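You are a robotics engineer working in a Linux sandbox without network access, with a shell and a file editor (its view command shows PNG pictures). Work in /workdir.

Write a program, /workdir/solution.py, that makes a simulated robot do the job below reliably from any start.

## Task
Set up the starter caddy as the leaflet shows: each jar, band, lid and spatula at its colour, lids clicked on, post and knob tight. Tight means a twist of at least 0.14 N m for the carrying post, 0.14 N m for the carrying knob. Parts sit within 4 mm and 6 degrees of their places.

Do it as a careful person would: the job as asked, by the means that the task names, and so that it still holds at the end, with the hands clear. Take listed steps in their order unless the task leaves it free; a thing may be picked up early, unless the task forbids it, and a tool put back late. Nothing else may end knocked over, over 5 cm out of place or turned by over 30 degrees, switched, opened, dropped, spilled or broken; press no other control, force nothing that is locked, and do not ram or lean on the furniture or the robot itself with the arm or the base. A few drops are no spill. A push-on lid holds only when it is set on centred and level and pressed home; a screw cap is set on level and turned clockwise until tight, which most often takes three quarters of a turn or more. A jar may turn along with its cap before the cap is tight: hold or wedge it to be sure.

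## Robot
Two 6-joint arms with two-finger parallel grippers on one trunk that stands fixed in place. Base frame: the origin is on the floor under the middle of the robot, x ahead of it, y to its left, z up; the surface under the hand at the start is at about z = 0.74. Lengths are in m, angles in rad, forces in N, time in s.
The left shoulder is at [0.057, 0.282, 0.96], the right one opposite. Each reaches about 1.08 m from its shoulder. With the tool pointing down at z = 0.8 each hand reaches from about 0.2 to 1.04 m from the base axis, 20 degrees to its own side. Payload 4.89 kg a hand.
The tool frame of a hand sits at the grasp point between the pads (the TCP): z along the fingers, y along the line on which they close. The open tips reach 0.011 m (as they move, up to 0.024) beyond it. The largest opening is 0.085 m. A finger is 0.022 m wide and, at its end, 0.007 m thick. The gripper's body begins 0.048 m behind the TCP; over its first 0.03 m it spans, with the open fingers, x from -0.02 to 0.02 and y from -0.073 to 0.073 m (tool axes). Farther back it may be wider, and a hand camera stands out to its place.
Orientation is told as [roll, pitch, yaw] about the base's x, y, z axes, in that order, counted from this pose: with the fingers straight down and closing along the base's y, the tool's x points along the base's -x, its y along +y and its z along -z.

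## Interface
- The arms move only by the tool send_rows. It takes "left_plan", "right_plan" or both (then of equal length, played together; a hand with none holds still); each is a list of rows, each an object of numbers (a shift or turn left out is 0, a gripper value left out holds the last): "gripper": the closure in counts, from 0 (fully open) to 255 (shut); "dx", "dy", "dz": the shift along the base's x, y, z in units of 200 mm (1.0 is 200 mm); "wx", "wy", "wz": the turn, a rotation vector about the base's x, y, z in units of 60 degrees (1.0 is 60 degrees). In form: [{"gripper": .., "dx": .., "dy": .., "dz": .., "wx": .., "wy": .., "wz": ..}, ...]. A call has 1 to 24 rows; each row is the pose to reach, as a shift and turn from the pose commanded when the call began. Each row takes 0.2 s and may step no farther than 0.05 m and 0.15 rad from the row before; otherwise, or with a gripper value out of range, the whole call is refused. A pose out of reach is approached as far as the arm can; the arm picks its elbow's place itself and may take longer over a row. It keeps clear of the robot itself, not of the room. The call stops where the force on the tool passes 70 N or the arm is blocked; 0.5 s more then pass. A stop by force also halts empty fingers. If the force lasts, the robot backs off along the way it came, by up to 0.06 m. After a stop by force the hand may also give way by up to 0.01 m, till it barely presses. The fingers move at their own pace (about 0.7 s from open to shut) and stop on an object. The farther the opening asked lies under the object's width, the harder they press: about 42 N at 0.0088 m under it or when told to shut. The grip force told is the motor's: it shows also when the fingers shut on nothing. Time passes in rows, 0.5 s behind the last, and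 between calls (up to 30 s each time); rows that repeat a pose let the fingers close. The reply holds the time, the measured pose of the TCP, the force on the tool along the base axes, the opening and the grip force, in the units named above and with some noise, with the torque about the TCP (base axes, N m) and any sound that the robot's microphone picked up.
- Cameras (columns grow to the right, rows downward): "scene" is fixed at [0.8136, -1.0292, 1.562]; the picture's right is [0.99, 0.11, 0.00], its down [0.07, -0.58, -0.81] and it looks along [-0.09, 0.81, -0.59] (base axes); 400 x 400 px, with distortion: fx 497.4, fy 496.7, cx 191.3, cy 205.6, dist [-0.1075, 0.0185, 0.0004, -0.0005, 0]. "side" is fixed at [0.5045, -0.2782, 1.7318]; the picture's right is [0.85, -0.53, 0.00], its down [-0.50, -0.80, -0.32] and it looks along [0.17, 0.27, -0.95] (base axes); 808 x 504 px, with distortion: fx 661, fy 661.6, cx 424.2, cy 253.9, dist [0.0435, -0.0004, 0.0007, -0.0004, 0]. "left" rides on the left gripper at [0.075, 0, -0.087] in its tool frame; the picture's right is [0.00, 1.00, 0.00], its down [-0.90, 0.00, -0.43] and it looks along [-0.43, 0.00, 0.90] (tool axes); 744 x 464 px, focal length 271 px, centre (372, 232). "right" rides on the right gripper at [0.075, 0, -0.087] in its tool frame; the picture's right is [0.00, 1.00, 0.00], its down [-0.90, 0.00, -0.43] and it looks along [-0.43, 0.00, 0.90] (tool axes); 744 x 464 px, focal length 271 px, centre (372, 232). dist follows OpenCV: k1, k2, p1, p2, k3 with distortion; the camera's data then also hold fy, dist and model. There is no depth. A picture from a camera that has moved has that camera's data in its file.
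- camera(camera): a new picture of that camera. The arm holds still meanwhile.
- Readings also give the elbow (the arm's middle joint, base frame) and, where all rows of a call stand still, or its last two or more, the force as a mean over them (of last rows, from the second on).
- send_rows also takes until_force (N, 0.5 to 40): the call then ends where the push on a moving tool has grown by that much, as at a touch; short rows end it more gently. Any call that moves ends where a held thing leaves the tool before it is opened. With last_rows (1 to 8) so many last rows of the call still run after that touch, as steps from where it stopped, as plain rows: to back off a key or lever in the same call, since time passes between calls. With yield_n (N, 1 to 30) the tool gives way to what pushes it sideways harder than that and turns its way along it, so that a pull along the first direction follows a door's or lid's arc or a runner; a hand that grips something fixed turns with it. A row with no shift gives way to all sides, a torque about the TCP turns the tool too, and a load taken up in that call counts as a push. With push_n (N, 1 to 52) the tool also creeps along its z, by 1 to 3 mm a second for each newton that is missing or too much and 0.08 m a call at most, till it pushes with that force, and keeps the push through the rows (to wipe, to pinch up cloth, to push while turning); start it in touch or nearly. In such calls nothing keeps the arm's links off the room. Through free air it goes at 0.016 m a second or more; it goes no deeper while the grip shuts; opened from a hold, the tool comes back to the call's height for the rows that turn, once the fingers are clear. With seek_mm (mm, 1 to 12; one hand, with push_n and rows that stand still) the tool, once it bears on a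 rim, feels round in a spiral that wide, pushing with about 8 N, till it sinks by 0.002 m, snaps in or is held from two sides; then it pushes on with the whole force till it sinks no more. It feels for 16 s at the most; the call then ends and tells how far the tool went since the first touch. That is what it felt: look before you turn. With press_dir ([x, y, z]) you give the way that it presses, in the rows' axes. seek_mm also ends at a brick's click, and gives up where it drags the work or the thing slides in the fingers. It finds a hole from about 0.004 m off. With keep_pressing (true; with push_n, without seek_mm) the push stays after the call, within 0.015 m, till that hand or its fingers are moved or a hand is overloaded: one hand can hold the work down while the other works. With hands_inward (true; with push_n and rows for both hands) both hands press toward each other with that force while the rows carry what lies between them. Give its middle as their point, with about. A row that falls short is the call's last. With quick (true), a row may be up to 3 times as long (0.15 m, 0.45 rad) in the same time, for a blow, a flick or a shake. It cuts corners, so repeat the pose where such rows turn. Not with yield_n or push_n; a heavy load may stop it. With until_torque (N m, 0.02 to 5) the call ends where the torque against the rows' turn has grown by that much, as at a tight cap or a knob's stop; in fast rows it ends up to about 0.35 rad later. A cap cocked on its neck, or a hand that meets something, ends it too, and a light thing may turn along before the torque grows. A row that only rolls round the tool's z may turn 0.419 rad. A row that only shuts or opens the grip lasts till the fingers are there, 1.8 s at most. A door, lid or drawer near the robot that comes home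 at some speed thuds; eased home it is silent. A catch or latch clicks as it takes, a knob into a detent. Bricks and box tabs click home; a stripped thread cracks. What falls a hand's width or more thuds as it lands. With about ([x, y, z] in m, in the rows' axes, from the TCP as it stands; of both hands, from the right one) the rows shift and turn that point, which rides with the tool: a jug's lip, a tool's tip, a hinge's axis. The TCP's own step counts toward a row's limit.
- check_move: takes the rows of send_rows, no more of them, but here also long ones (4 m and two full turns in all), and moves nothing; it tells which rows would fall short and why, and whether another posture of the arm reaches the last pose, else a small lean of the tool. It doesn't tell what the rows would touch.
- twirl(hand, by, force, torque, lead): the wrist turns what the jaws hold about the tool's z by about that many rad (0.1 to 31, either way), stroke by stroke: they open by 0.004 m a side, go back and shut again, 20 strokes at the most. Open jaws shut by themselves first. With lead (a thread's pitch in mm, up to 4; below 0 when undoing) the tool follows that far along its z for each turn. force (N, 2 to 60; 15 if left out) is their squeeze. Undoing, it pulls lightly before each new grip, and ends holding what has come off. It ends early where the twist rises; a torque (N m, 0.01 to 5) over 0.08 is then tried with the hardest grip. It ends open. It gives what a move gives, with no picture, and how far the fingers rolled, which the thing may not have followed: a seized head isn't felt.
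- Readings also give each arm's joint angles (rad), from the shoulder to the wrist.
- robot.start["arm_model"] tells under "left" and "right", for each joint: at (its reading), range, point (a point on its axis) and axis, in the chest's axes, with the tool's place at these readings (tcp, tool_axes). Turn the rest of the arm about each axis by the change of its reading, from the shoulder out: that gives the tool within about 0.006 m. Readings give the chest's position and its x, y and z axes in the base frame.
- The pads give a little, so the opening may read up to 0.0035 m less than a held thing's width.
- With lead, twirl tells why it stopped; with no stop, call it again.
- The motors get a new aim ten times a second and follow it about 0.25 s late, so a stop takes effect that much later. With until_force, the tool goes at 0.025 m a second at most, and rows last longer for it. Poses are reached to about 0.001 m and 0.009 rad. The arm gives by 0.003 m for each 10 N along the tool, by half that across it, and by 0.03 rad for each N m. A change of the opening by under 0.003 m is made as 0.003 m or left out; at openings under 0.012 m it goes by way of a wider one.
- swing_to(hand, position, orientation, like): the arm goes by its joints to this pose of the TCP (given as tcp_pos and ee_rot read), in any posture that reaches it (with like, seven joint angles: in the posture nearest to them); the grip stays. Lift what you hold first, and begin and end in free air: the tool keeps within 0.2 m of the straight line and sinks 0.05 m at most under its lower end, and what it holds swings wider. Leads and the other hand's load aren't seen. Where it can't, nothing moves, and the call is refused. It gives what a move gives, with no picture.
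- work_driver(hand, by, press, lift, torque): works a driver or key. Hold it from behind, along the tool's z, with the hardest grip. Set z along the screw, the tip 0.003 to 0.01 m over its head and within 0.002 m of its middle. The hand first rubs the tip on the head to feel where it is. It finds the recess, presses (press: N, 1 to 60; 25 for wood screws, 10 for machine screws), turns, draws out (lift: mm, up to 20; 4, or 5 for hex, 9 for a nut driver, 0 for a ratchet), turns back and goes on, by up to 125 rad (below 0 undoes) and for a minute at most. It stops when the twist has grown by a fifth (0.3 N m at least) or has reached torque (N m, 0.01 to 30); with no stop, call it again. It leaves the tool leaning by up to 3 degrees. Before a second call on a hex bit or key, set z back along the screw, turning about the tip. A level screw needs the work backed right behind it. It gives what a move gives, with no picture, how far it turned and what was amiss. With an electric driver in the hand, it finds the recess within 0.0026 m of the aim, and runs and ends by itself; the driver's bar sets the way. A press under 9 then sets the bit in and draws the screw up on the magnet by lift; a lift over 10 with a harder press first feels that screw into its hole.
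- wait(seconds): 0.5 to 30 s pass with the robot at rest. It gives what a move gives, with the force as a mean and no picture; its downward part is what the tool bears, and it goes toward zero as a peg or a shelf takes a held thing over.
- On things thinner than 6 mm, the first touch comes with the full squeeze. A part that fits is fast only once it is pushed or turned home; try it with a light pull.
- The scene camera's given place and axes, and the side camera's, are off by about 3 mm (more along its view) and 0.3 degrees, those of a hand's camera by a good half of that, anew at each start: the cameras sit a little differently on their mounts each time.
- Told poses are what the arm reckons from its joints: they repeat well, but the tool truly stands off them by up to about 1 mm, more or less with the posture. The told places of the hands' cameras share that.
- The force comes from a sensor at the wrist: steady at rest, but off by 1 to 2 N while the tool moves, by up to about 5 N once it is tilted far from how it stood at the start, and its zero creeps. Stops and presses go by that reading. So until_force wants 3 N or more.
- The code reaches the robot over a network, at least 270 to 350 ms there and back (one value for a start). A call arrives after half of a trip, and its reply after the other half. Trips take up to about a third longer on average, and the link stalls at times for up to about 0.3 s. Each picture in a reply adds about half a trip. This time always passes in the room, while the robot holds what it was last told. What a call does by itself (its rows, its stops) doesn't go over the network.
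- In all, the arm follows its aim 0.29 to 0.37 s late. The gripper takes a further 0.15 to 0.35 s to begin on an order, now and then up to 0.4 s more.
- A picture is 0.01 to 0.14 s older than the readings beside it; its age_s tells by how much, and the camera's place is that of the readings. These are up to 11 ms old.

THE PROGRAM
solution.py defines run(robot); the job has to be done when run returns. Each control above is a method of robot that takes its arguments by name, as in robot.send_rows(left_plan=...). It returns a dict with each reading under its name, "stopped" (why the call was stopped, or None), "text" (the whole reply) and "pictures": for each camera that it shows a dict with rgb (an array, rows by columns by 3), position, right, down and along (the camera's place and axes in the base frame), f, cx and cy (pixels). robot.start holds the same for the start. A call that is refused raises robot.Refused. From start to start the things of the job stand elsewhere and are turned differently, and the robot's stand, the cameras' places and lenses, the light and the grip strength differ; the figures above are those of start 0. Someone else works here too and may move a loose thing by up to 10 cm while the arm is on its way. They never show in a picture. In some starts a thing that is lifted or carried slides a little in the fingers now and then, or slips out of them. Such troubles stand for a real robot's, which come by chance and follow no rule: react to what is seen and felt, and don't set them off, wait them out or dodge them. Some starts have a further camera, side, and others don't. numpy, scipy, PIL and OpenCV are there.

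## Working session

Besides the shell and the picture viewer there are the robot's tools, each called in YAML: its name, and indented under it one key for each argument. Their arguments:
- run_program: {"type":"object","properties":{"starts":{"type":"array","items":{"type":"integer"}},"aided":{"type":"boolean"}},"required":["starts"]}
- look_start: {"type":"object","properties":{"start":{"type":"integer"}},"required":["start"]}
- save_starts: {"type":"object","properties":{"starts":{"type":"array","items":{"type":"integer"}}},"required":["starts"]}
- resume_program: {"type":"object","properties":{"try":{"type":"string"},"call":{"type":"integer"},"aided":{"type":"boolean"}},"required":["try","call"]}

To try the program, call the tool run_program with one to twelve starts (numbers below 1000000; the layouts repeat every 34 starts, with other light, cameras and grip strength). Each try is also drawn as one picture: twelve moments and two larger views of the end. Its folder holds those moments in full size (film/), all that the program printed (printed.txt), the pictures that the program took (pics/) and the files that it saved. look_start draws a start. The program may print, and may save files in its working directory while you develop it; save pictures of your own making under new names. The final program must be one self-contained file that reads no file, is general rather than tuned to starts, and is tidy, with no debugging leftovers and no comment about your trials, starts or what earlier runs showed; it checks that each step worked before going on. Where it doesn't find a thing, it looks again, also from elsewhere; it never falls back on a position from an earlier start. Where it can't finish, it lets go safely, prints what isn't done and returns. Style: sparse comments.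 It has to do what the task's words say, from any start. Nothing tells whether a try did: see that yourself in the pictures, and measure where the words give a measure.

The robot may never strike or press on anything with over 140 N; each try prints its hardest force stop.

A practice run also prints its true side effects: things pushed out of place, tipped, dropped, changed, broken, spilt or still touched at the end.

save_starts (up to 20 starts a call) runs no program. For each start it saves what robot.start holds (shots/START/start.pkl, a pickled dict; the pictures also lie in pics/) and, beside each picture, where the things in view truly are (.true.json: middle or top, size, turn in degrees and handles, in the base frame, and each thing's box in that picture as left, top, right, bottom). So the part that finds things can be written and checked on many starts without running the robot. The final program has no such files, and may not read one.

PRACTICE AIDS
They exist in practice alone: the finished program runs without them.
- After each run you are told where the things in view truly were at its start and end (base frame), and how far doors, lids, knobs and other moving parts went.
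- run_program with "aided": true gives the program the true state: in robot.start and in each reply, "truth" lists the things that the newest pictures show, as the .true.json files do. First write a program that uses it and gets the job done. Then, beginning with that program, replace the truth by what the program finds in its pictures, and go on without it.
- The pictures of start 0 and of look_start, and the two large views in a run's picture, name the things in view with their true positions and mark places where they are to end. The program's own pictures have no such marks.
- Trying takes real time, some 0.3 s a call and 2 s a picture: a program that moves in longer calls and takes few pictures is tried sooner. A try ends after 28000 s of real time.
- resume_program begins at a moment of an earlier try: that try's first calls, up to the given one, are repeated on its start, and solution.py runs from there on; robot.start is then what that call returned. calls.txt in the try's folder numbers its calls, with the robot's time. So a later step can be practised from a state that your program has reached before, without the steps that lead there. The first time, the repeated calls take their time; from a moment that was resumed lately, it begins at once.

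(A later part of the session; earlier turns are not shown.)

```bash
cd /workdir; cat src/70_job.py
```

```text
# ---------------------------------------------------------------- the job

SURVEY = {"left": ((0.48, 0.25, 0, 0), (0.70, 0.28, 0, 0), (0.76, 0.08, -15, 15)),
          "right": ((0.48, -0.12, 0, 0), (0.70, -0.25, 0, 0), (0.80, -0.12, 15, 15))}
ON_BASE = vec(0.004, 0.004, 0, 0, 0, 0.02)
TRIES, DEAD_ENDS, TIME_LIMIT = 7, 3, 4200


def probing_pattern(step, stretch):
    """Offsets to try, nearest first; they reach farthest along x, the camera's line of sight."""
    cells = [vec(a + b % 2 / 2, b * 0.87, 0) * step for a in range(-6, 7) for b in range(-2, 3)]
    return [np.zeros(3)] + sorted(cells, key=lambda cell: math.hypot(cell[0] / stretch, cell[1]))[:25]


class Job:
    def __init__(self, robot):
        self.world = World()
        self.arms = [Arm(robot, name, self.world) for name in SURVEY]
        self.fast, self.reasons, self.dead_ends, self.plan = set(), {}, [], None
        self.deadline = robot.start["time"] + TIME_LIMIT

    def mind_the_time(self):
        if max(arm.reply["time"] for arm in self.arms) > self.deadline:
            raise GiveUp("the work is taking too long")

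    def use(self, arm):
        for other in self.arms:
            if other is not arm and not other.resting:
                other.travel(other.rest)
        return arm

    # ---- looking

    def pictures_from(self, arm, poses):
        views = []
        for pose in poses:
            with contextlib.suppress(Trouble):
                self.use(arm).travel(pose, FULL_OPENING)
                views.append(arm.picture())
                note('look', views[-1])  #DBG
        if len(views) < len(poses): dbg('  LOOKS SKIPPED', len(poses) - len(views))  #DBG
        return views

    def look_at(self, spot, count=3, back=0.2):
        return self.pictures_from(*plan_looks(self.arms, self.world, spot, count, back))

    def calibrate_cameras(self):
        base, views = self.world.base, []
        for arm in self.arms[::-1]:
            outward = heading(base.pose.p - arm.links.shoulder)
            own = self.pictures_from(arm, [Pose(base.pose.p + height * Z, pointing(outward + yaw * DEG))
                                           for yaw, height in ((-120, 0.24), (-40, 0.18), (40, 0.24), (120, 0.18))])
            if len(own) > 1:
                base.pose = calibrate(arm, base.outlines, base.pose, own)
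            for v in own: note('calib', v)  #DBG
            dbg('calib', arm.name, mm(arm.mount), mm(base.pose.p))  #DBG
            views += own
        return views

    def survey(self):
        world, views = self.world, []
        for nearer, aside in ((0, 0), (0.05, 0.06), (0.05, -0.06)):
            for arm in self.arms:
                views += self.pictures_from(arm, [Pose((x - nearer, y + aside, 1.1), pointing(yaw * DEG + 8 * aside, lean * DEG))
                                                  for x, y, yaw, lean in SURVEY[arm.name]])
            world.base.pose, score = find_base(world.base, views)
            world.scenery = find_leaflets(views)
            dbg('base', round(score, 2), 'leaflets', len(world.scenery))  #DBG
            if score > 0.25 and world.scenery:
                views += self.calibrate_cameras()
                world.find_rack(views)
                if world.rack.pose:
                    break
        else:
            raise GiveUp("the base, the rack and the leaflet were not all found")
        world.find_parts(views)
        for part in world.parts:
            if not part.pose:
                pose, score = world.search(part, views, WORK_AREA)
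                dbg('guess', part.name, round(score, 2), pose and mm(pose.p))  #DBG
                world.last_seen[part] = pose.apply(part.height / 2 * Z) if pose else world.rack.pose.p
                self.attempt(part, self.locate)
        dump(world)  #DBG

    def locate(self, part):
        """Looks for a thing where it was last seen, then ever farther away."""
        world, doubtful = self.world, []
        for spot in world.places_to_look(part):
            self.mind_the_time()
            views = self.look_at(spot)
            if part is world.base:
                pose, score = find_base(part, views)
                if score > 0.25:
                    return world.set_base(fit(part.outlines, pose, views, ON_BASE)[0])
                continue
            pose, score = world.search(part, views, square(spot, 0.17))
            dbg('  locate', part.name, mm(spot), [v.index for v in views], round(score, 2), pose and mm(pose.p))  #DBG
            if score > LIKELY:
                middle = pose.apply(part.height / 2 * Z)
                views += self.look_at(middle, 2, 0.12)
                pose, score = world.search(part, views, square(middle, 0.08))
                dbg('  close', [v.index for v in views], round(score, 2), pose and mm(pose.p), pose and round(tilt_of(pose) / DEG), off(part, pose, views))  #DBG
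                if score > (CERTAIN if part is world.thermometer else SURE):
                    world.put(part, pose)
                    return world.check_loose(views, part)
                doubtful += [(score, pose)] * int(score > SURE)
        if part is world.base:
            raise GiveUp("the base was not found again")
        if not doubtful:
            raise Hopeless(f"the {part.name} was not found")
        world.put(part, max(doubtful, key=lambda row: row[0])[1])

    def sight(self, plan):
        """Measures a part from where the hand waits. True if it is where the plan has it."""
        arm, part, world = plan.arm, plan.part, self.world
        expected, views = part.pose, [arm.picture()]
        note('sight', views[-1], part)  #DBG
        if part.kind in STICKS or not upright(expected):
            beside = arm.aim @ Pose([(0, y, z) for z in (0, -0.025) for y in (0.04, -0.04)])
            arm.travel(beside[np.minimum(arm.clearance(beside, arm.opening), 0.02).argmax()])
            views.append(arm.picture())
            note('sight2', views[-1], part)  #DBG
        nearby, _ = best_of(part.outlines, around(expected, 6 * MM, 1.5 * MM), views, 2 * MM)
        pose, quality = world.refit(part, [expected, nearby], views)
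        merit = world.merit(part, pose, views)
        dbg('  sight', views[0].index, round(merit, 2), round(quality, 2), mm(pose.p - expected.p), 'tilt', mm(pose.R[:2, 2]))  #DBG
        if merit > LIKELY:
            world.put(part, pose)
        elif part.kind in STICKS or not world.follow(part, views):
            raise Lost(part, "is not where it was")
        world.check_loose(views, part)
        ends = np.array([0 * Z, part.height * Z, part.height * Z + 0.03 * X * (part.kind == "spatula")])
        return length(part.pose.apply(ends) - expected.apply(ends)).max() < 0.005

    def measure_hold(self, plan, view, doubt):
        arm, part = plan.arm, plan.part
        pose, quality = fit_held(part, part.pose, view, doubt, self.world.hiding(part), plan.hold.height)
        dbg('  hold', view.index, round(quality, 2), mm((pose.p - part.pose.p) @ view.tool.R), round(length(turn_between(part.pose.R, pose.R)) / DEG, 1), off(part, pose, [view]))  #DBG
        arm.note_held(pose)

    def measure_base(self, views):
        world, base = self.world, self.world.base
        hidden = world.hiding(base)
        pose, quality = fit(base.outlines, base.pose, views, ON_BASE, hidden)
        if quality < 0.55:
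            turned = best_of(base.outlines, around(base.pose, 9 * MM, 3 * MM, np.arange(-30, 31, 1.5) * DEG), views)[0]
            moved = find_base(base, views, square(base.pose.p, 0.13))[0]
            others = [fit(base.outlines, start, views, ON_BASE, hidden) for start in (turned, moved) if start]
            pose, quality = max([(pose, quality)] + others, key=lambda row: row[1])
        dbg('  base', round(quality, 2), mm(pose.p - base.pose.p)[:2], round(turn_between(base.pose.R, pose.R)[2] / DEG, 1))  #DBG
        if quality < 0.4:
            raise Lost(base, "is not where it was")
        world.set_base(pose)

    def confirm(self, part, views):
        """Checks that the pictures show a part in its seat; several pictures also tell how it leans there."""
        world = self.world
        pose, quality = world.refit(part, [part.pose], views, vec(0.001, 0.001, 0.001, 0.02, 0.02, 0.04 * (part.kind == "spatula")))
        merit = world.merit(part, pose, views, unseen=0.5)
        dbg('  confirm', part.name, views[0].index, round(merit, 2), round(quality, 2), mm(pose.p - part.pose.p), mm(pose.R[:2, 2]), 'mid', mm((world.goal(part).inverse() @ pose).apply(part.height / 2 * Z))[:2], round(heading(world.goal(part).R.T @ pose.R[:, 0]) / DEG) if part.kind == 'spatula' else '', off(part, pose, views))  #DBG
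        thorough = len(views) > 2 and part.kind in STICKS and part not in self.fast
        if merit < 0.2 or (thorough and quality < 0.42):
            raise Lost(part, "is not in its seat")
        if thorough:
            world.put(part, pose)
            if part not in world.seated:
                raise Trouble(f"the {part.name} stands askew")

    # ---- handling

    def close_in(self, plan):
        arm, target = plan.arm, plan.target
        arm.travel(plan.approach, plan.opening)
        arm.feel(target.p - arm.aim.p, 6, 0.005)
        if length(arm.tool.p - target.p) > 0.004:
            arm.move(plan.approach)
            raise Lost(plan.part, "was not reached")
        arm.settle(np.zeros(3), target.p, (1, 1, 1))

    def take(self, plan):
        arm, part, hold, world = plan.arm, plan.part, plan.hold, self.world
        depth = world.depth_of(part)
        self.close_in(plan)
        if not upright(part.pose) and plan.tool.inverse().apply(hold.height * Z)[2] > tip_reach(hold.width) - 0.003:
            # The tips barely reach past the part, so they go on till one of them meets the table.
            arm.feel(0.005 * arm.aim.R[:, 2], 4, MM)
        arm.grip(max(0, hold.width - 0.01))
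        dbg('  gripped', mm(arm.opening), arm.reply[arm.name + '_gripper_force'], mm(arm.tool.p - plan.target.p))  #DBG
        if not hold.width - 0.004 < arm.opening < hold.width + 0.002:
            arm.grip(plan.opening)
            arm.move(plan.approach)
            raise Lost(part, "was not between the fingers")
        # The closing fingers centre the part and square it to the pads.
        local, centre = arm.tool.inverse() @ part.pose, hold.height * Z
        axes = align(local.R @ plan.tool.R[:, 1], Y) @ local.R
        arm.in_hand = Pose(local.apply(centre) * (1, 0, 1) - axes @ centre, axes)
        arm.held, arm.held_width, plan.origin = part, arm.opening, (part.pose, depth)
        world.seated.pop(part, None)
        self.fast.discard(part)
        world.heard = ""
        arm.shift((depth + HOVER) * (part.pose.R[:, 2] if upright(part.pose) else Z), 2)
        view = arm.picture()
        note('lifted', view, part)  #DBG
        self.measure_hold(plan, view, 0.002)

    def leaving(self, plan):
        """The tool pose that best sets the held part down at the plan's goal."""
        arm, part, width = plan.arm, plan.part, plan.hold.width
        spins = ALL_ROUND if plan.halfway else spins_in_seat(part)
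        if len(spins) > 2:
            spins = spins + heading(plan.goal.R.T @ part.pose.R[:, 0])
        poses = plan.goal @ Pose(np.zeros(3), spin(spins))
        tools = poses @ arm.in_hand.inverse()
        cost, roll = rate(arm, part, poses, tools, width, width + 0.01, plan.depth + HOVER, 0.004)
        cost += 0.3 * np.abs(roll - arm.links.solve(arm.aim)[1])
        if not np.isfinite(cost.min()):
            raise Trouble(f"the {part.name} cannot be set down as it is held")
        return tools[cost.argmin()]

    def bring_over(self, plan):
        arm, part = plan.arm, plan.part
        slender = part.kind == "thermometer" and plan.depth > 0
        for looked in range(5):
            over = self.leaving(plan).shifted((plan.depth + HOVER + 0.01 * slender) * Z)
            if looked and length(over.p - arm.aim.p) < 0.008 and length(turn_between(arm.aim.R, over.R)) < 2 * DEG:
                if length(turn_between(arm.tool.R, over.R)) > 0.012:
                    arm.move(over, pause=0)
                return
            arm.travel(over)
            view = arm.picture()
            note('over', view, plan.part)  #DBG
            self.measure_hold(plan, view, 0.0003)
            if not plan.halfway:
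                self.measure_base([view])
                plan.goal = self.world.goal(part)
            if slender:
                hole = make_box(plan.goal.shifted(plan.depth * Z), (MM, MM), 0)
                before = part.pose  #DBG
                arm.note_held(swung_to_tip(part.pose, view.without([hole])))
                dbg('  swing', round(turn_between(before.R, part.pose.R) @ arm.tool.R[:, 1] / DEG, 1), off(part, part.pose, [view]))  #DBG
        raise Trouble(f"the {part.name} does not stay still in the fingers")

    def probe(self, plan, offset):
        """Lowers the held part toward its goal, a little to one side. True if it went down all the way."""
        arm, part, depth, place = plan.arm, plan.part, plan.depth, plan.goal.p + offset
        arm.settle(arm.in_hand.p, place + (depth + 0.004) * Z, (1, 1, 1))
        entered = depth - (6 if part.kind in STICKS and depth > 0.012 else 1.5) * MM
        miss = part.pose.p - place  #DBG
        for force in (4, 7, 10):
            touched = arm.feel((place[2] - (0.03 if plan.halfway else 0.014) - part.pose.p[2]) * Z, force, MM)
            height = part.pose.p[2] - place[2]
            dbg('  probe', mm(offset)[:2], mm(miss)[:2], force, touched, 'height', mm(height), 'of', mm(depth), mm(part.pose.p - place)[:2], arm.reply[arm.name + '_wrist_force'])  #DBG
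            if not 1.5 * MM < height < entered:
                break
        if touched and height < (min(8 * MM, depth / 2) if depth > 0.004 else 0.012):
            return True
        arm.shift((0.004 + max(0, depth - height)) * Z, 0)
        if 2 * MM < height - depth < 8 * MM:
            # It hangs lower in the fingers than it seemed to.
            arm.note_held(part.pose.shifted((depth - height) * Z))
        return False

    def release(self, plan, pose):
        arm, part = plan.arm, plan.part
        arm.held = None
        self.world.put(part, pose)
        arm.grip(min(FULL_OPENING, plan.hold.width + 0.01))
        arm.move(backed(part, pose, arm.aim, plan.hold.width))

    def prop(self, plan):
        """Leans the top-heavy thermometer on one wall of its hole; let go upright, it would topple farther, into a corner."""
        arm, part, lift = plan.arm, plan.part, 1.5 * MM * Z
        foot = vec(*plan.goal.p[:2], part.pose.p[2])
        axes = align(part.pose.R[:, 2], part.pose.apply(DIAL) - foot) @ part.pose.R
        arm.note_held(Pose(foot, axes))
        # The dial's place is known best from pad to pad, so the lean goes across that line.
        across = plan.goal.R[:, np.abs(arm.tool.R[:, 1] @ plan.goal.R[:, :2]).argmin()]
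        poses = Pose.stack([Pose(foot + lift - 0.9 * MM * way, align(axes[:, 2], Z + 0.08 * way) @ axes) for way in (across, -across)])
        pose = poses[arm.clearance(poses @ arm.in_hand.inverse(), plan.hold.width + 0.01, (part,)).argmax()]
        arm.shift(lift)
        arm.move(pose @ arm.in_hand.inverse(), pause=1)
        arm.settle(arm.in_hand.apply(DIAL), pose.apply(DIAL))
        arm.shift(-lift)
        dbg('  prop', mm(plan.goal.inverse().apply(part.pose.p)), mm(plan.goal.inverse().apply(part.pose.apply(DIAL))), arm.reply[arm.name + '_wrist_force'])  #DBG
        return Pose(vec(*pose.p[:2], plan.goal.p[2]), pose.R)

    def set_down(self, plan):
        arm, part = plan.arm, plan.part
        slender = part.kind == "thermometer"
        for offset in probing_pattern(1.4 * MM, 3.5) if slender else probing_pattern(0.9 * MM, 1.5):
            self.bring_over(plan)
            if self.probe(plan, spin(heading(arm.tool.R[:, 0])) @ offset):
                if slender and not plan.halfway:
                    return self.release(plan, self.prop(plan))
                return self.release(plan, Pose(plan.goal.p, align(part.pose.R[:, 2], plan.goal.R[:, 2]) @ part.pose.R))
        raise Trouble(f"the {part.name} did not go in")

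    def carry(self, part, aside=False):
        """Takes a part to its seat, or one step nearer to it, or out of the way."""
        world = self.world
        for _ in range(4):
            self.plan = plan = plan_to_carry(self.arms, world, part, aside)
            blocker = world.neighbour(part, 0.001 if plan else 0.04)
            if blocker and not aside:
                dbg(part.name, 'blocked by', blocker.name)  #DBG
                return self.carry(blocker, aside=True)
            if not plan:
                raise Hopeless(f"no hand can take the {part.name}")
            dbg(part.name, 't', round(max(a.reply['time'] for a in self.arms)), plan.arm.name, 'lean', round(plan.lean / DEG), 'w', mm(plan.hold.width), mm(plan.opening), 'cost', round(plan.cost, 1), 'HALFWAY' * plan.halfway)  #DBG
            self.use(plan.arm).travel(plan.approach, plan.opening)
            if self.sight(plan):
                break
        else:
            raise Lost(part, "keeps moving")
        self.take(plan)
        self.set_down(plan)
        if plan.halfway:
            world.lose(part)
            self.locate(part)
        else:
            self.look_back(plan)

    def look_back(self, plan):
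        view = plan.arm.picture()
        note('done', view, plan.part)  #DBG
        self.measure_base([view])
        self.confirm(plan.part, [view])

    # ---- making fast

    def stand_over(self, part, hold, gap, leans):
        self.plan = plan = cheapest(Ways(arm, part, hold, gap, leans).plan() for arm in self.arms)
        if not plan:
            raise Hopeless(f"no hand can get over the {part.name}")
        dbg(' fasten', part.name, 't', round(max(a.reply['time'] for a in self.arms)), plan.arm.name, 'lean', round(plan.lean / DEG), 'cost', round(plan.cost, 1))  #DBG
        self.use(plan.arm).travel(plan.approach, plan.opening)
        view = plan.arm.picture()
        note('stand', view, part)  #DBG
        self.measure_base([view])
        return plan

    def tighten(self, part):
        """Spins the part most of the way on, then turns it slowly, so that the base stays put as it comes tight."""
        plan = self.stand_over(part, HOLDS[part.kind][0], 0.009, vec(0))
        arm, width = plan.arm, plan.hold.width
        self.close_in(plan)
        angle = THREAD_TURNS[part.kind] * 2 * math.pi - 1.6
        calls = math.ceil(angle / 25)
        tight = any(arm.twirl(angle / calls) for _ in range(calls))
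        for _ in range(0 if tight else 3):
            back = arm.links.solve(arm.aim)[1] + 0.7
            arm.move(Pose(arm.aim.p, spin(back) @ arm.aim.R), back)
            arm.grip(width - 0.01)
            free = arm.send([Pose(arm.aim.p, spin(-0.05 * k) @ arm.aim.R) for k in range(1, 25)], until_torque=TIGHT)
            dbg('  slow', round(arm.links.solve(arm.aim)[1], 2), said(arm.reply))  #DBG
            arm.grip(width + 0.01)
            if not free:
                break
        tight = tight or arm.twirl(0.2) or arm.twirl(12)
        self.release(plan, Pose(self.world.goal(part).p - THREAD_TURNS[part.kind] * PITCH * Z, part.pose.R))
        if not tight:
            raise Trouble(f"the {part.name} did not come tight")
        return plan

    def press(self, lid):
        plan = self.stand_over(lid, FINGERTIPS, 0.0, np.arange(0, 25, 7.5) * DEG)
        arm, world = plan.arm, self.world
        arm.move(plan.target.shifted(0.004 * Z))
        for force in (20, 40):
            if "snap" not in world.heard:
                arm.feel(-0.024 * Z, force, MM)
                dbg('  press', force, mm(arm.tool.p - plan.target.p), world.heard)  #DBG
        if "snap" not in world.heard:
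            arm.send([arm.aim] * 10, push_n=52, press_dir=[0, 0, -1])
            dbg('  press', 52, mm(arm.tool.p - plan.target.p), world.heard)  #DBG
        arm.aim = arm.tool
        arm.move(plan.approach)
        if "snap" not in world.heard:
            del world.seated[lid]
            raise Trouble(f"the {lid.name} did not click")
        return plan

    # ---- the course of the work

    def finished(self, part):
        return part in self.world.seated and (part in self.fast or part.kind not in ("post", "knob", "lid"))

    def advance(self, part):
        if not part.pose:
            self.locate(part)
        elif part not in self.world.seated:
            self.carry(part)
        else:
            plan = self.press(part) if part.kind == "lid" else self.tighten(part)
            self.fast.add(part)
            self.look_back(plan)

    def attempt(self, part, action):
        """Does one thing for a part and clears up if it goes wrong. False if trying again is of no use."""
        self.mind_the_time()
        if self.dead_ends.count(part) >= DEAD_ENDS:
            return False
        self.plan = None
        try:
            action(part)
        except (Trouble, ValueError, IndexError) as trouble:
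            dbg('TROUBLE', trouble if isinstance(trouble, Trouble) else traceback.format_exc())  #DBG
            self.reasons[part] = str(trouble)
            self.dead_ends += [part] * isinstance(trouble, Hopeless)
            self.recover(trouble)
            return not isinstance(trouble, Hopeless)
        return True

    def recover(self, trouble):
        world, plan = self.world, self.plan
        if plan and plan.part.pose and not plan.origin:
            plan.arm.failures.append(plan.target)
        if isinstance(trouble, Lost):
            world.lose(trouble.part)
        if plan and plan.arm.held:
            self.put_back(plan)
        if isinstance(trouble, Lost) and trouble.part is world.base:
            self.attempt(world.base, self.locate)

    def put_back(self, plan):
        arm, part = plan.arm, plan.part
        (plan.goal, plan.depth), plan.halfway = plan.origin, True
        try:
            self.set_down(plan)
        except Trouble as trouble:
            dbg('TROUBLE in put back', trouble)  #DBG
            with contextlib.suppress(Trouble):
                if arm.held:
                    arm.feel((TABLE - arm.aim.p[2]) * Z)
                    self.release(plan, part.pose)
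        arm.held = None
        self.world.lose(part)

    def install(self, part):
        for _ in range(TRIES):
            if self.finished(part) or not self.attempt(part, self.advance):
                return

    def inspect(self):
        """Looks the caddy over from all sides."""
        world = self.world
        views = self.look_at(world.base.pose.p + 0.09 * Z, 4, 0.17)
        self.attempt(world.base, lambda base: self.measure_base(views))
        covered = [world.needs.get(part) for part in world.seated]
        for part in [part for part in world.seated if part not in covered]:
            self.attempt(part, lambda part: self.confirm(part, views))

    def work(self):
        world = self.world
        self.survey()
        for _ in range(3):
            for step in world.steps:
                for part in step * 2:
                    if part not in world.needs or self.finished(world.needs[part]):
                        self.install(part)
            self.inspect()
            if all(map(self.finished, world.parts)):
                break
        for part in world.parts:
            if not part.pose:
                self.attempt(part, self.locate)

    def withdraw(self):
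        if self.plan and self.plan.arm.held:
            self.put_back(self.plan)
        for arm in self.arms:
            with contextlib.suppress(Trouble):
                arm.travel(arm.rest, FULL_OPENING)


def run(robot):
    job = Job(robot)
    try:
        job.work()
    except Exception as trouble:
        dbg('STOPPED', traceback.format_exc())  #DBG
        print(f"Stopped: {trouble}.")
    job.withdraw()
    undone = [part for part in job.world.parts if not job.finished(part)]
    for part in undone:
        print(f"Not done: the {part.name} ({job.reasons.get(part, 'its turn did not come')}).")
    if not undone:
        print("The caddy is set up.")
```

```bash
cd /workdir; cat dev/swingtest.py; cat dev/swingcache.py; cat src/20_view.py; cat src/40_world.py
```

```text
import sys;sys.path.insert(0,'/workdir/dev')
from runlog import *
import sol
C=pickle.load(open('/tmp/swing.pkl','rb')); R={}; ims=[]
for name,k,at,p,q,t in C:
    if name not in R: R={name:Run(name)}
    r=R[name]; v=r.view(k); W=r.world(k); th=W.thermometer; p=Pose(*p)
    v2=v.without([make_box(W.goal(th).shifted(0.022*Z),(0.001,0.001),0)])
    s=swung_to_tip(p,v2); a=turn_between(p.R,s.R)@v.tool.R[:,1]/DEG
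    er=lambda p: np.round((np.array(t)-p.apply(0.055*Z))@v.tool.R*1e3,1) if t is not None else ''
    lean=math.degrees(math.acos(-(v.tool.R.T@p.R)[2,2]))
    print(name[1:].replace('_start','.'),k,at,'lean',round(lean),'q',round(q,2),'swing',round(a,1),er(p),er(s),flush=True)
    tip=v.project(p.p); x,y=np.round(tip).astype(int)
    im=Image.fromarray(r.rgb(k)).crop((x-16,y-32,x+16,y+32)).resize((128,256),Image.BICUBIC); d=ImageDraw.Draw(im)
    for pt,c in ((tip,(255,0,255)),(v.project(s.p),(0,255,255))):
        u=(pt-(x-16,y-32)+0.5)*4; d.line((0,u[1],30,u[1]),fill=c) if c[0] else d.line((98,u[1],128,u[1]),fill=c)
    d.text((3,3),name[-3:]+f' {a:.1f}',fill=(255,255,255)); ims.append(im)
mont(ims,'/tmp/a.png',11)
import sys;sys.path.insert(0,'/workdir/dev')
from runlog import *
from holdstat import true_of
out=[]
for d in [d for p in sys.argv[1:] for d in sorted(glob.glob('/workdir/runs/'+p))]:
    try: L=pickle.load(open(d+'/log.pkl','rb'))
    except Exception: continue
    ks=[k for k,e in enumerate(L) if e.get('held')=='thermometer' and e['tag'].startswith('over') and L[k-1]['tag'].startswith('lifted')]
    if not ks: continue
    r=Run(d.split('/')[-1]); n=0
    for k in ks:
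        e=r.L[k]; v=r.view(k); W=r.world(k); th=W.thermometer
        p0=v.tool@Pose(*e['in_hand']); th.pose=p0
        if p0.R[2,2]<0.9 or n>2: continue
        n+=1; at=0.105 if e['opening']>0.02 else 0.078
        p1,q=fit_held(th,p0,v,0.0003,W.hiding(th),at); t=true_of(e,th,p1)
        out.append((d.split('/')[-1],k,at,(p1.p,p1.R),q,t and t['centre']))
pickle.dump(out,open('/tmp/swing.pkl','wb')); print(len(out))


# ---------------------------------------------------------------- pictures

CAMERA = Pose((0.075, 0, -0.0871), turn(-25.5 * DEG * Y) @ spin(math.pi / 2))


def camera_pose(picture):
    u, _, v = np.linalg.svd(np.array([picture[k] for k in ("right", "down", "along")], float).T)
    return Pose(picture["position"], u @ v)


class View:
    """One picture of a hand camera, with soft masks for the colours of the kit."""

    def __init__(self, picture, arm):
        self.arm, self.tool, self.opening, self.told = arm, arm.tool, arm.opening, camera_pose(picture)
        self.f, self.centre = picture["f"], vec(picture["cx"], picture["cy"]) - 0.5
        self.rgb = picture["rgb"]
        self.size = np.array(self.rgb.shape[1::-1])
        self.free = np.ones(self.rgb.shape[:2], np.uint8)
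        self._blank_fingers()
        image = cv2.GaussianBlur(self.rgb.astype(np.float32), (0, 0), 0.6) + 4
        white = self._white(image)
        self.masks = self._masks(image / white)
        self.linear = cv2.GaussianBlur(((self.rgb.astype(np.float32) + 10) / (white + 6)) ** 2.3, (0, 0), 0.6)

    @property
    def pose(self):
        return self.told.nudged(self.arm.mount)

    def _blank_fingers(self):
        fingers = finger_spheres(self.opening)
        groups = [fingers[side::2][a:b] for side in (0, 1) for a, b in ((0, 12), (12, 20), (20, 28), (28, 36))]
        for group in groups + [PALM]:
            corners = group[:, None, :3] + np.vstack([np.eye(3), -np.eye(3)]) * group[:, None, 3:] * 1.25
            self.blank(self.pose.inverse().apply(self.tool.apply(corners.reshape(-1, 3))))
        self.free = cv2.erode(self.free, np.ones((5, 5), np.uint8), borderValue=0)

    def without(self, things):
        """The same picture with these things blanked out."""
        view = copy.copy(self)
        view.free = self.free.copy()
        for thing in things:
            for corners in thing.corners(3 * MM):
                local = self.pose.inverse().apply(thing.pose.apply(corners))
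                if local[:, 2].max() > 0.02:
                    view.blank(local)
        return view

    def blank(self, local):
        if local[:, 2].min() < 0.01:
            front, behind = local[local[:, 2] >= 0.01, None], local[local[:, 2] < 0.01]
            cuts = front + (behind - front) * ((0.01 - front[..., 2:]) / (behind - front)[..., 2:])
            local = np.vstack([front[:, 0], cuts.reshape(-1, 3)])
        pixels = self.centre + self.f * local[:, :2] / local[:, 2:]
        cv2.fillConvexPoly(self.free, cv2.convexHull(np.round(pixels).astype(np.int32)), 0)

    def _white(self, image):
        pixels = image[::5, ::5][self.free[::5, ::5] > 0]
        plain = pixels[(np.ptp(pixels, axis=1) < 0.3 * pixels.max(1)) & (pixels.max(1) < 255)]
        if len(plain) > 500:
            light = plain.sum(1)
            self.arm.whites.append(np.median(plain[light >= np.percentile(light, 60)], 0))
        return np.median(self.arm.whites or [(190, 190, 190)], 0).astype(np.float32)

    @staticmethod
    def _masks(image):
        r, g, b = np.log(image).transpose(2, 0, 1)
        x, y = (r - g) / 2 ** 0.5, (r + g - 2 * b) / 6 ** 0.5
        hue, vivid, light = np.degrees(np.arctan2(y, x)) % 360, np.hypot(x, y), image.max(2)

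        def near(middle, inner, outer):
            return ramp(np.abs(hue - middle), outer, inner)

        masks = {"red": near(32, 10, 16) * ramp(vivid, 0.42, 0.58),
                 "yellow": near(83, 8, 12) * ramp(vivid, 0.48, 0.68),
                 "green": near(165, 22, 35) * ramp(vivid, 0.17, 0.3),
                 "blue": near(245, 14, 24) * ramp(vivid, 0.25, 0.42),
                 "wood": near(65, 6, 11) * ramp(vivid, 0.2, 0.32) * ramp(vivid, 0.85, 0.68) * ramp(light, 0.3, 0.5),
                 "brown": near(44, 22, 34) * ramp(vivid, 0.05, 0.11) * ramp(vivid, 0.8, 0.65) * ramp(light, 0.8, 0.62),
                 "dough": near(72, 14, 24) * ramp(vivid, 0.03, 0.08) * ramp(vivid, 0.5, 0.38) * ramp(light, 0.4, 0.55),
                 "plain": ramp(vivid, 0.24, 0.14) * ramp(light, 0.35, 0.55),
                 "dark": ramp(light, 0.55, 0.38)}
        grey = ramp(vivid, 0.3, 0.2) * ramp(light, 0.2, 0.3)
        fine = cv2.GaussianBlur(np.abs(cv2.GaussianBlur(g, (0, 0), 0.7) - cv2.GaussianBlur(g, (0, 0), 2.0)), (0, 0), 1.2)
        masks["metal"] = ramp(fine, 0.006, 0.022) * grey * ramp(cv2.blur(masks["plain"], (13, 13)), 0.55, 0.8)
        masks["bare"] = masks["plain"] * ramp(fine, 0.035, 0.01)
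        return {name: (mask * 255).astype(np.uint8) for name, mask in masks.items()}

    def project(self, points, pose=None):
        pose = pose or self.pose
        local = (points - pose.p) @ pose.R
        return self.centre + self.f * local[..., :2] / np.maximum(local[..., 2:], 1e-4)

    def rays(self, pixels):
        flat = (pixels - self.centre) / self.f
        return unit(np.concatenate([flat, np.ones_like(flat[..., :1])], -1)) @ self.pose.R.T

    def on_level(self, pixels, height):
        rays, eye = self.rays(pixels), self.pose.p
        return eye + rays * ((height - eye[2]) / np.minimum(rays[..., 2:], -1e-3))

    def cells(self, pixels):
        index = np.clip(pixels + 0.5, 0, self.size - 1).astype(np.int32)
        return index[..., 1], index[..., 0]

    def mask_at(self, name, pixels):
        return self.masks[name][self.cells(pixels)] / np.float32(255)

    def open_at(self, pixels):
        return self.free[self.cells(pixels)] > 0

    def sample(self, pixels):
        pixels = pixels.astype(np.float32)
        return cv2.remap(self.linear, pixels[..., 0], pixels[..., 1], cv2.INTER_CUBIC, borderMode=cv2.BORDER_REPLICATE)


# ---------------------------------------------------------------- what stands where

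STICKS = ("post", "spatula", "pen", "thermometer")
THREAD_TURNS, PITCH = {"post": 3, "knob": 6}, 1.25 * MM
HOVER = 0.018
LIKELY, SURE, CERTAIN = 0.33, 0.45, 0.62


def tilt_of(pose):
    return np.arccos(np.clip(pose.R[..., 2, 2], -1, 1))


def upright(pose):
    return tilt_of(pose) < 9 * DEG


def turns_of(part):
    """The turns about its axis in which a part looks different."""
    return np.arange(-90, 90, 6) * DEG if part.kind == "spatula" else np.zeros(1)


def lying(part, spot, yaw):
    """The pose of a part that lies on its side on the table, with its middle over a spot."""
    slope, height = (9.3 * DEG, 0.0103) if part.kind == "thermometer" else (0, part.solids[0][0])
    axes = spin(yaw) @ turn((math.pi / 2 - slope) * Y) @ spin(math.pi / 2)
    return Pose(vec(*spot[:2], TABLE + height) - part.height / 2 * axes[:, 2], axes)


def laid_flat(part, pose):
    return lying(part, pose.apply(part.height / 2 * Z), heading(pose.R[:, 2]))


def lies_flat(part, pose, within):
    flat, ends = laid_flat(part, pose), np.outer((0, part.height), Z)
    return length(flat.apply(ends) - pose.apply(ends)).max() < within


class Seat:
    """Where a part's foot goes on the base, and how far it sinks in to get there."""

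    def __init__(self, at, floor, mouth):
        self.place, self.depth = vec(*at, floor), mouth - floor


class World:
    def __init__(self):
        self.base, self.rack = make_base(), make_rack()
        self.post, self.knob, self.pen, self.thermometer = make_post(), make_knob(), make_pen(), make_thermometer()
        self.jars, self.bands, self.lids, self.spatulas = (
            [make(colour) for colour in COLOURS] for make in (make_jar, make_band, make_lid, make_spatula))
        self.steps = [[self.post], [self.knob], self.jars, self.bands, self.lids, self.spatulas, [self.pen, self.thermometer]]
        self.parts = sum(self.steps, [])
        self.scenery, self.seated, self.homes, self.last_seen = [], {}, {}, {}
        self.heard = ""
        self.seats = {self.post: Seat((0, 0), 0.0315, 0.0405), self.knob: Seat((0, 0), 0.1608, 0.1655),
                      self.pen: Seat(PEN_HOLE, FLOOR_OF_HOLES, BASE_TOP),
                      self.thermometer: Seat(THERMOMETER_HOLE, FLOOR_OF_HOLES, BASE_TOP)}
        self.needs = {self.knob: self.post}
        for colour, jar, band, lid, spatula in zip(COLOURS, self.jars, self.bands, self.lids, self.spatulas):
            well = CORNERS[colour] * WELL
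            self.seats[jar] = Seat(well, FLOOR_OF_WELLS, BASE_TOP)
            self.seats[band] = Seat(well, FLOOR_OF_WELLS + 0.04, FLOOR_OF_WELLS + 0.078)
            self.seats[lid] = Seat(well, FLOOR_OF_WELLS + 0.0663, FLOOR_OF_WELLS + 0.078)
            self.seats[spatula] = Seat(CORNERS[colour] * SPATULA_HOLE, FLOOR_OF_HOLES, BASE_TOP)
            self.needs.update({band: jar, lid: band})

    def goal(self, part):
        return self.base.pose @ Pose(self.seats[part].place)

    def in_place(self, part):
        local = self.goal(part).inverse() @ part.pose
        if not -0.004 - THREAD_TURNS.get(part.kind, 0) * PITCH < local.p[2] < 0.004:
            return False
        off = np.abs(local.apply(part.height / 2 * Z)[:2])
        if part is self.thermometer:
            # It leans as far as its square hole lets it, which is too far only toward a corner.
            return off.min() < 1.7 * MM and off.max() < 5.5 * MM
        return length(off) < 0.004 and tilt_of(local) < 6 * DEG and (part.kind != "spatula" or abs(local.R[1, 0]) < math.sin(5 * DEG))

    def put(self, part, pose):
        part.pose = pose
        self.homes.setdefault(part, pose)
        self.seated.pop(part, None)
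        if self.in_place(part):
            self.seated[part] = self.base.pose.inverse() @ pose

    def lose(self, part):
        if part.pose:
            self.last_seen[part] = part.middle
        self.seated.pop(part, None)
        if part is not self.base:
            part.pose = None

    def set_base(self, pose):
        self.base.pose = pose
        for part, local in self.seated.items():
            part.pose = pose @ local

    def things(self, skip=()):
        return [thing for thing in [self.base, self.rack, *self.parts, *self.scenery] if thing.pose and thing not in skip]

    def loose(self, skip=()):
        return [part for part in self.parts if part.pose and part not in self.seated and part not in skip]

    def distance(self, points, skip=(), within=0.1):
        """How far each point is from the nearest thing, up to `within`."""
        flat = points.reshape(-1, 3)
        best = np.broadcast_to(within, points.shape[:-1]).flatten()
        low, high = (flat - best[:, None]).min(0, initial=9), (flat + best[:, None]).max(0, initial=-9)
        for thing in self.things(skip):
            if (thing.pose.p + thing.extent > low).all() and (thing.pose.p - thing.extent < high).all():
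                near = np.flatnonzero(length(flat - thing.pose.p) < thing.extent + best)
                best[near] = np.minimum(best[near], thing.distance(flat[near]))
        return best.reshape(points.shape[:-1])

    def gap(self, part, poses, skip=()):
        """The distance between other things and a part at each of the poses."""
        spheres = part.spheres()
        return (self.distance(poses.apply(spheres[:, :3]), (part, *skip), 0.05) - spheres[:, 3]).min(-1)

    def floor(self, points):
        """The height of the table, base or rack at these points."""
        level = points * (1, 1, 0) + (TABLE + 0.01) * Z
        return TABLE + np.maximum(BASE_TOP * (self.base.distance(level) < 0.006), RACK_TOP * (self.rack.distance(level) < 0.006))

    def depth_of(self, part):
        """How far a part has to rise to be out of what it stands in or beside."""
        depths = np.arange(0, 0.06, 0.002)
        return depths[np.minimum(self.gap(part, part.pose.shifted(np.outer(depths + 0.01, Z))), 0.009).argmax()]

    def neighbour(self, part, within):
        """The loose part that is nearest to this one as it is lifted."""
        spheres = part.spheres()
        points = part.pose.shifted(0.005 * Z).apply(spheres[:, :3])
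        gaps = {other: (other.distance(points) - spheres[:, 3]).min() for other in self.loose((part,))}
        return min((other for other in gaps if gaps[other] < within), key=gaps.get, default=None)

    def resting_places(self, part):
        """Poses, each with its depth, in which a part can be left for a new grasp."""
        if part in self.homes and self.rack.distance(self.homes[part].p + MM * Z) < 0:
            yield self.homes[part], RACK_TOP - FLOOR_OF_HOLES
        hull = cv2.convexHull(np.float32([home.p[:2] for home in self.homes.values()]))
        cells = np.array([cell for cell in grid(*WORK_AREA, 0.015).reshape(-1, 3)
                          if cv2.pointPolygonTest(hull, tuple(map(float, cell[:2])), True) > 0.015]).reshape(-1, 3)
        room = self.distance(cells + 0.01 * Z, (part,), 0.15)
        for _ in range(4 if len(cells) else 0):
            spot = cells[room.argmax()]
            room[length(cells - spot) < 0.1] = 0
            poses = [Pose(spot)] if part.kind in ("post", "knob", "jar", "band", "lid") else []
            if not poses or part.pose.R[2, 2] < -0.3:
                poses += [lying(part, spot, yaw) for yaw in math.pi * spaced(8)]
            yield from ((pose, 0.0) for pose in poses if self.gap(part, pose) > 0.012)

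    def places_to_look(self, part):
        """Where a part was last seen, then spots all over the table in order of their distance from there."""
        known = np.array([pose.p for pose in (self.base.pose, self.rack.pose, *self.homes.values())])
        first = self.last_seen.get(part, known[0]) * (1, 1, 0) + TABLE * Z
        cells = grid(*WORK_AREA, 0.2).reshape(-1, 3)
        cells = cells[(length(cells[:, None] - known).min(1) < 0.15) & (self.distance(cells + 0.1 * Z, self.parts) > 0)]
        spots = np.vstack([first, cells[np.argsort(length(cells - first))]])
        return spots + np.outer(self.floor(spots) - TABLE + 0.015, Z)

    def hiding(self, *skip):
        """A test for points that other things hide from an eye."""
        def hidden(points, eye):
            steps = np.minimum.outer(np.arange(0.004, 0.2, 0.006), length(eye - points))
            return (self.distance(points + steps[..., None] * unit(eye - points), (*skip, *self.bands), 0.01) < 0.0015).any(0)
        return hidden

    def vacant(self, part, margin=0.002):
        return lambda places: self.distance(places, (part,), 0.05) > margin

    def rivals(self, part):
        """Things that could be taken for this part."""
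        rivals = [other for other in self.things((part,)) if other.clue and other.clue[0] == part.clue[0]] + self.scenery
        if part.colour:
            rivals.append(make_box(self.base.pose @ Pose((*CORNERS[part.colour] * LABEL, BASE_TOP)), LABEL_SIZE, 0))
        return rivals + [self.rack] * (part.clue[0] == "brown")

    def refine(self, part, pose, views, spread=None):
        """Fits a part to the pictures, as far as the way it rests leaves it free."""
        if spread is None and upright(pose):
            lean = 0.04 if part is self.thermometer else 0.005 * (part.kind in STICKS)
            spread = vec(0.003, 0.003, 0, lean, lean, 0.05 * (part.kind == "spatula"))
        elif spread is None and lies_flat(part, pose, 0.2 * MM):
            spread = vec(0.003, 0.003, 0, 0, 0, 0.05)
        pivot = pose if upright(pose) else Pose(pose.apply(part.height / 2 * Z))
        return fit(part.outlines, pose, seeing(views, pose.apply(np.outer((0, 0.5, 1), Z) * part.height)),
                   vec(0.003, 0.003, 0.001, 0.03, 0.03, 0.05) if spread is None else spread, self.hiding(part), pivot)

    def refit(self, part, starts, views, spread=None):
        """The best fit from these poses and from those that could be mistaken for the last."""
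        last = starts[-1]
        if part.kind in STICKS and not upright(last):
            starts = starts + [last.shifted(by * MM * radial(heading(last.R[:, 2]))) for by in (-10, -5, 5, 10)]
        elif part.kind == "spatula":
            starts = starts + [best_of(part.outlines, around(last, 2 * MM, MM, turns_of(part)), views, 1.5 * MM)[0]]
        elif part is self.thermometer:
            ways = np.array(list(itertools.product((-1, 0, 1), (-1, 0, 1), (0,)))) @ self.base.pose.R.T
            starts = starts + [Pose(last.p, align(last.R[:, 2], Z + 0.085 * way) @ last.R) for way in ways]
        fits = [self.refine(part, start, views, spread) for start in starts]
        return max(fits, key=lambda row: row[1] - 0.1 * (abs(turn_between(starts[0].R, row[0].R)[2]) > 8 * DEG))

    def merit(self, part, pose, views, unseen=0.13):
        lying = part is self.thermometer and pose.p[2] < TABLE + 0.02 and not upright(pose)
        outlines = [outline for outline in part.outlines if outline.exact or outline.filled] + (STEM_ON_TABLE if lying else [])
        gap = (1.5 if part.kind in STICKS else 2.5) * MM
        return likeness(outlines, Pose.stack([pose]), views, gap, self.hiding(part), unseen)[0]

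    def holes(self, part):
        """Every pose in which the part could stand in or on something made for its kind."""
        if part.kind in ("band", "lid"):
            height = self.seats[part].place[2] - FLOOR_OF_WELLS
            return [jar.pose @ Pose(height * Z) for jar in self.jars if jar.pose]
        sunk = THREAD_TURNS.get(part.kind, 0) * PITCH
        return [self.goal(other).shifted(-down * Z) for other in self.parts if other.kind == part.kind for down in {0, sunk}]

    def in_rack(self, part, views, turns=(0.0,)):
        slots = self.rack.pose.apply(grid((-0.002, -0.14), (0.002, 0.14), 2 * MM, FLOOR_OF_HOLES).reshape(-1, 3))
        others = [other.pose.p for other in self.things((part, self.rack))]
        free = slots[length(slots[:, None] - others).min(1) > 0.025]
        return best_of(part.outlines, crossed(free, spin(np.array(turns)) @ self.rack.pose.R), views, 2 * MM)

    def search(self, part, views, area):
        """The pose of a part that agrees best with the pictures, and how well."""
        def room(points):
            return self.distance(points, (part,), 0.03)

        cleared = [view.without(self.rivals(part)) for view in views]
        seats = self.holes(part) + ([self.in_rack(part, views, turns_of(part)[::5])[0]] if part.kind in STICKS else [])
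        natural = [best_of(part.outlines, around(pose, 2 * MM, MM, turns_of(part)), views)[0] for pose in seats if pose]
        if part.kind in ("post", "knob", "jar", "band", "lid"):
            natural += [find_standing(part, cleared, area, self.vacant(part), TABLE + up)[0] for up in (0, BASE_TOP)]
        if part is self.thermometer:
            natural += find_stems(part, [view.without(self.things((part,))) for view in views], area, room)[:3]
        odd = find_anyhow(part, cleared, area, room) if np.prod(area[1] - area[0]) < 0.3 else []
        # Loose parts may have been knocked aside, so they rule out a place only if they could be taken for this one.
        may_overlap = [self.base, self.rack, self.post] + self.jars * (part.kind != "jar")
        may_overlap += [other for other in self.loose() if part.colour and other.colour != part.colour]
        found = [(0.0, None)]
        for pose, odds in [(pose, 1.0) for pose in natural if pose] + [(pose, 0.9) for pose in odd]:
            pose, quality = self.refine(part, pose, views, None if odds == 1 else np.repeat((0.003, 0.04), 3))
            if odds < 1 and part.kind in STICKS and lies_flat(part, pose, 0.008):
                (pose, quality), odds = self.refine(part, laid_flat(part, pose), views), 1.0
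            odds *= ramp(unrest(part, Pose.stack([pose]), room)[0], 0.015, 0.004)
            odds *= ramp(self.gap(part, pose, may_overlap), -0.01, -0.003)
            found.append((odds * self.merit(part, pose, views) ** 0.7 * quality ** 0.3, pose))
            dbg('      cand', len(found), round(odds, 2), round(self.merit(part, pose, views), 2), round(quality, 2), mm(pose.p), round(tilt_of(pose) / DEG))  #DBG
        score, pose = max(found, key=lambda row: row[0])
        if part.kind in STICKS and pose and not upright(pose):
            pose = self.refit(part, [pose], views)[0]
        if part.kind == "band" and pose and pose.R[2, 2] < 0:
            pose = pose @ Pose(part.height * Z, DOWN)
        return pose, score

    def follow(self, part, views):
        """Finds a standing part that has been moved a little way. True if it was found."""
        pose, score = find_standing(part, views, square(part.pose.p, 0.13), self.vacant(part, 0.6 * part.radius))
        if score > SURE:
            self.put(part, self.refine(part, pose, views)[0])
        return score > SURE

    def check_loose(self, views, found):
        """Notices standing parts that are no longer where they were, or that the part just found has fallen against."""
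        for part in self.loose((found,)):
            if part.kind not in STICKS and upright(part.pose):
                points = part.pose.apply(part.spheres()[:, :3])
                if not upright(found.pose) and found.distance(points).min() < 0.03:
                    self.follow(part, views)
                    continue
                clear = [view for view in views if view.open_at(view.project(points)).all()
                         and not self.hiding(part)(points, view.pose.p).any()]
                if clear and best_of(part.outlines, around(part.pose, 6 * MM, 2 * MM), clear)[1] < 0.15:
                    dbg('    missing', part.name)  #DBG
                    self.follow(part, views)

    def find_rack(self, views):
        """Finds the rack under the row of spatulas; its x axis points away from the base."""
        turns = spin(np.arange(0, 180, 45) * DEG)
        feet = [find_standing(part, views, WORK_AREA, self.vacant(part), TABLE + FLOOR_OF_HOLES, turns) for part in self.spatulas]
        feet = np.array([pose.p - FLOOR_OF_HOLES * Z for pose, score in feet if score > LIKELY]).reshape(-1, 3)
        row = max((feet[length(np.cross(feet - a, unit(b - a))) < 0.01] for a, b in itertools.combinations(feet, 2)), key=len, default=())
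        if len(row) < 3:
            return
        middle = row.mean(0)
        axes = spin(heading(np.linalg.svd(row - middle)[2][0]) - math.pi / 2)
        if (middle - self.base.pose.p) @ axes[:, 0] < 0:
            axes = spin(math.pi) @ axes
        along = (row - middle) @ axes[:, 1]
        places = Pose(middle, axes).apply(grid((-0.004, along.max() - 0.14), (0.004, along.min() + 0.14), 2 * MM, 0).reshape(-1, 3))
        pose, score = best_of(self.rack.outlines, crossed(places, spin(vec(-1.5, 0, 1.5) * DEG) @ axes), views)
        dbg('rack', len(row), round(score, 2))  #DBG
        if score > 0.2:
            self.rack.pose, _ = self.refine(self.rack, pose, views, ON_TABLE)
            self.fence_off(views)

    def fence_off(self, views):
        """Keeps the arms off the wall behind the leaflet and off the other kit, a row of things that ends in a green cup."""
        rack, cup = self.rack.pose, make_cup()
        cup.pose, score = find_standing(cup, views, square(rack.apply((0.12, 0.1, 0)), 0.085))
        level = rack.inverse().apply(cup.pose.p)[1] if score > LIKELY else None
        first, last = (-0.28, 0.17) if level is None else (level - 0.285, level - 0.02)
        back = rack.inverse().apply(self.scenery[0].pose.apply(0.1515 * Y))[1]
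        self.scenery += [make_box(rack @ Pose((back + math.copysign(0.55, back)) * Y), (1.5, 0.5), 1.5),
                         make_box(rack @ Pose((0.16, (first + last) / 2, 0)), (0.102, (last - first) / 2), 0.07)] + [cup] * int(score > LIKELY)
        dbg('cup', round(score, 2), round(last, 3))  #DBG

    def find_parts(self, views):
        for part in [*self.spatulas, self.post, self.pen]:
            pose, score = self.in_rack(part, views)
            dbg('found', part.name, round(score, 2))  #DBG
            if score > SURE:
                self.put(part, self.refine(part, pose, views, ON_TABLE * (1, 1, 0, 0, 0, 0))[0])
        for part in [*self.jars, *self.bands, *self.lids, self.knob]:
            vacant = self.vacant(part, 0.6 * part.radius)
            pose, score = find_standing(part, views, WORK_AREA, lambda at: vacant(at) & (self.rack.pose.inverse().apply(at)[:, 0] < 0))
            dbg('found', part.name, round(score, 2))  #DBG
            if score > LIKELY:
                self.put(part, self.refine(part, pose, views)[0])
```

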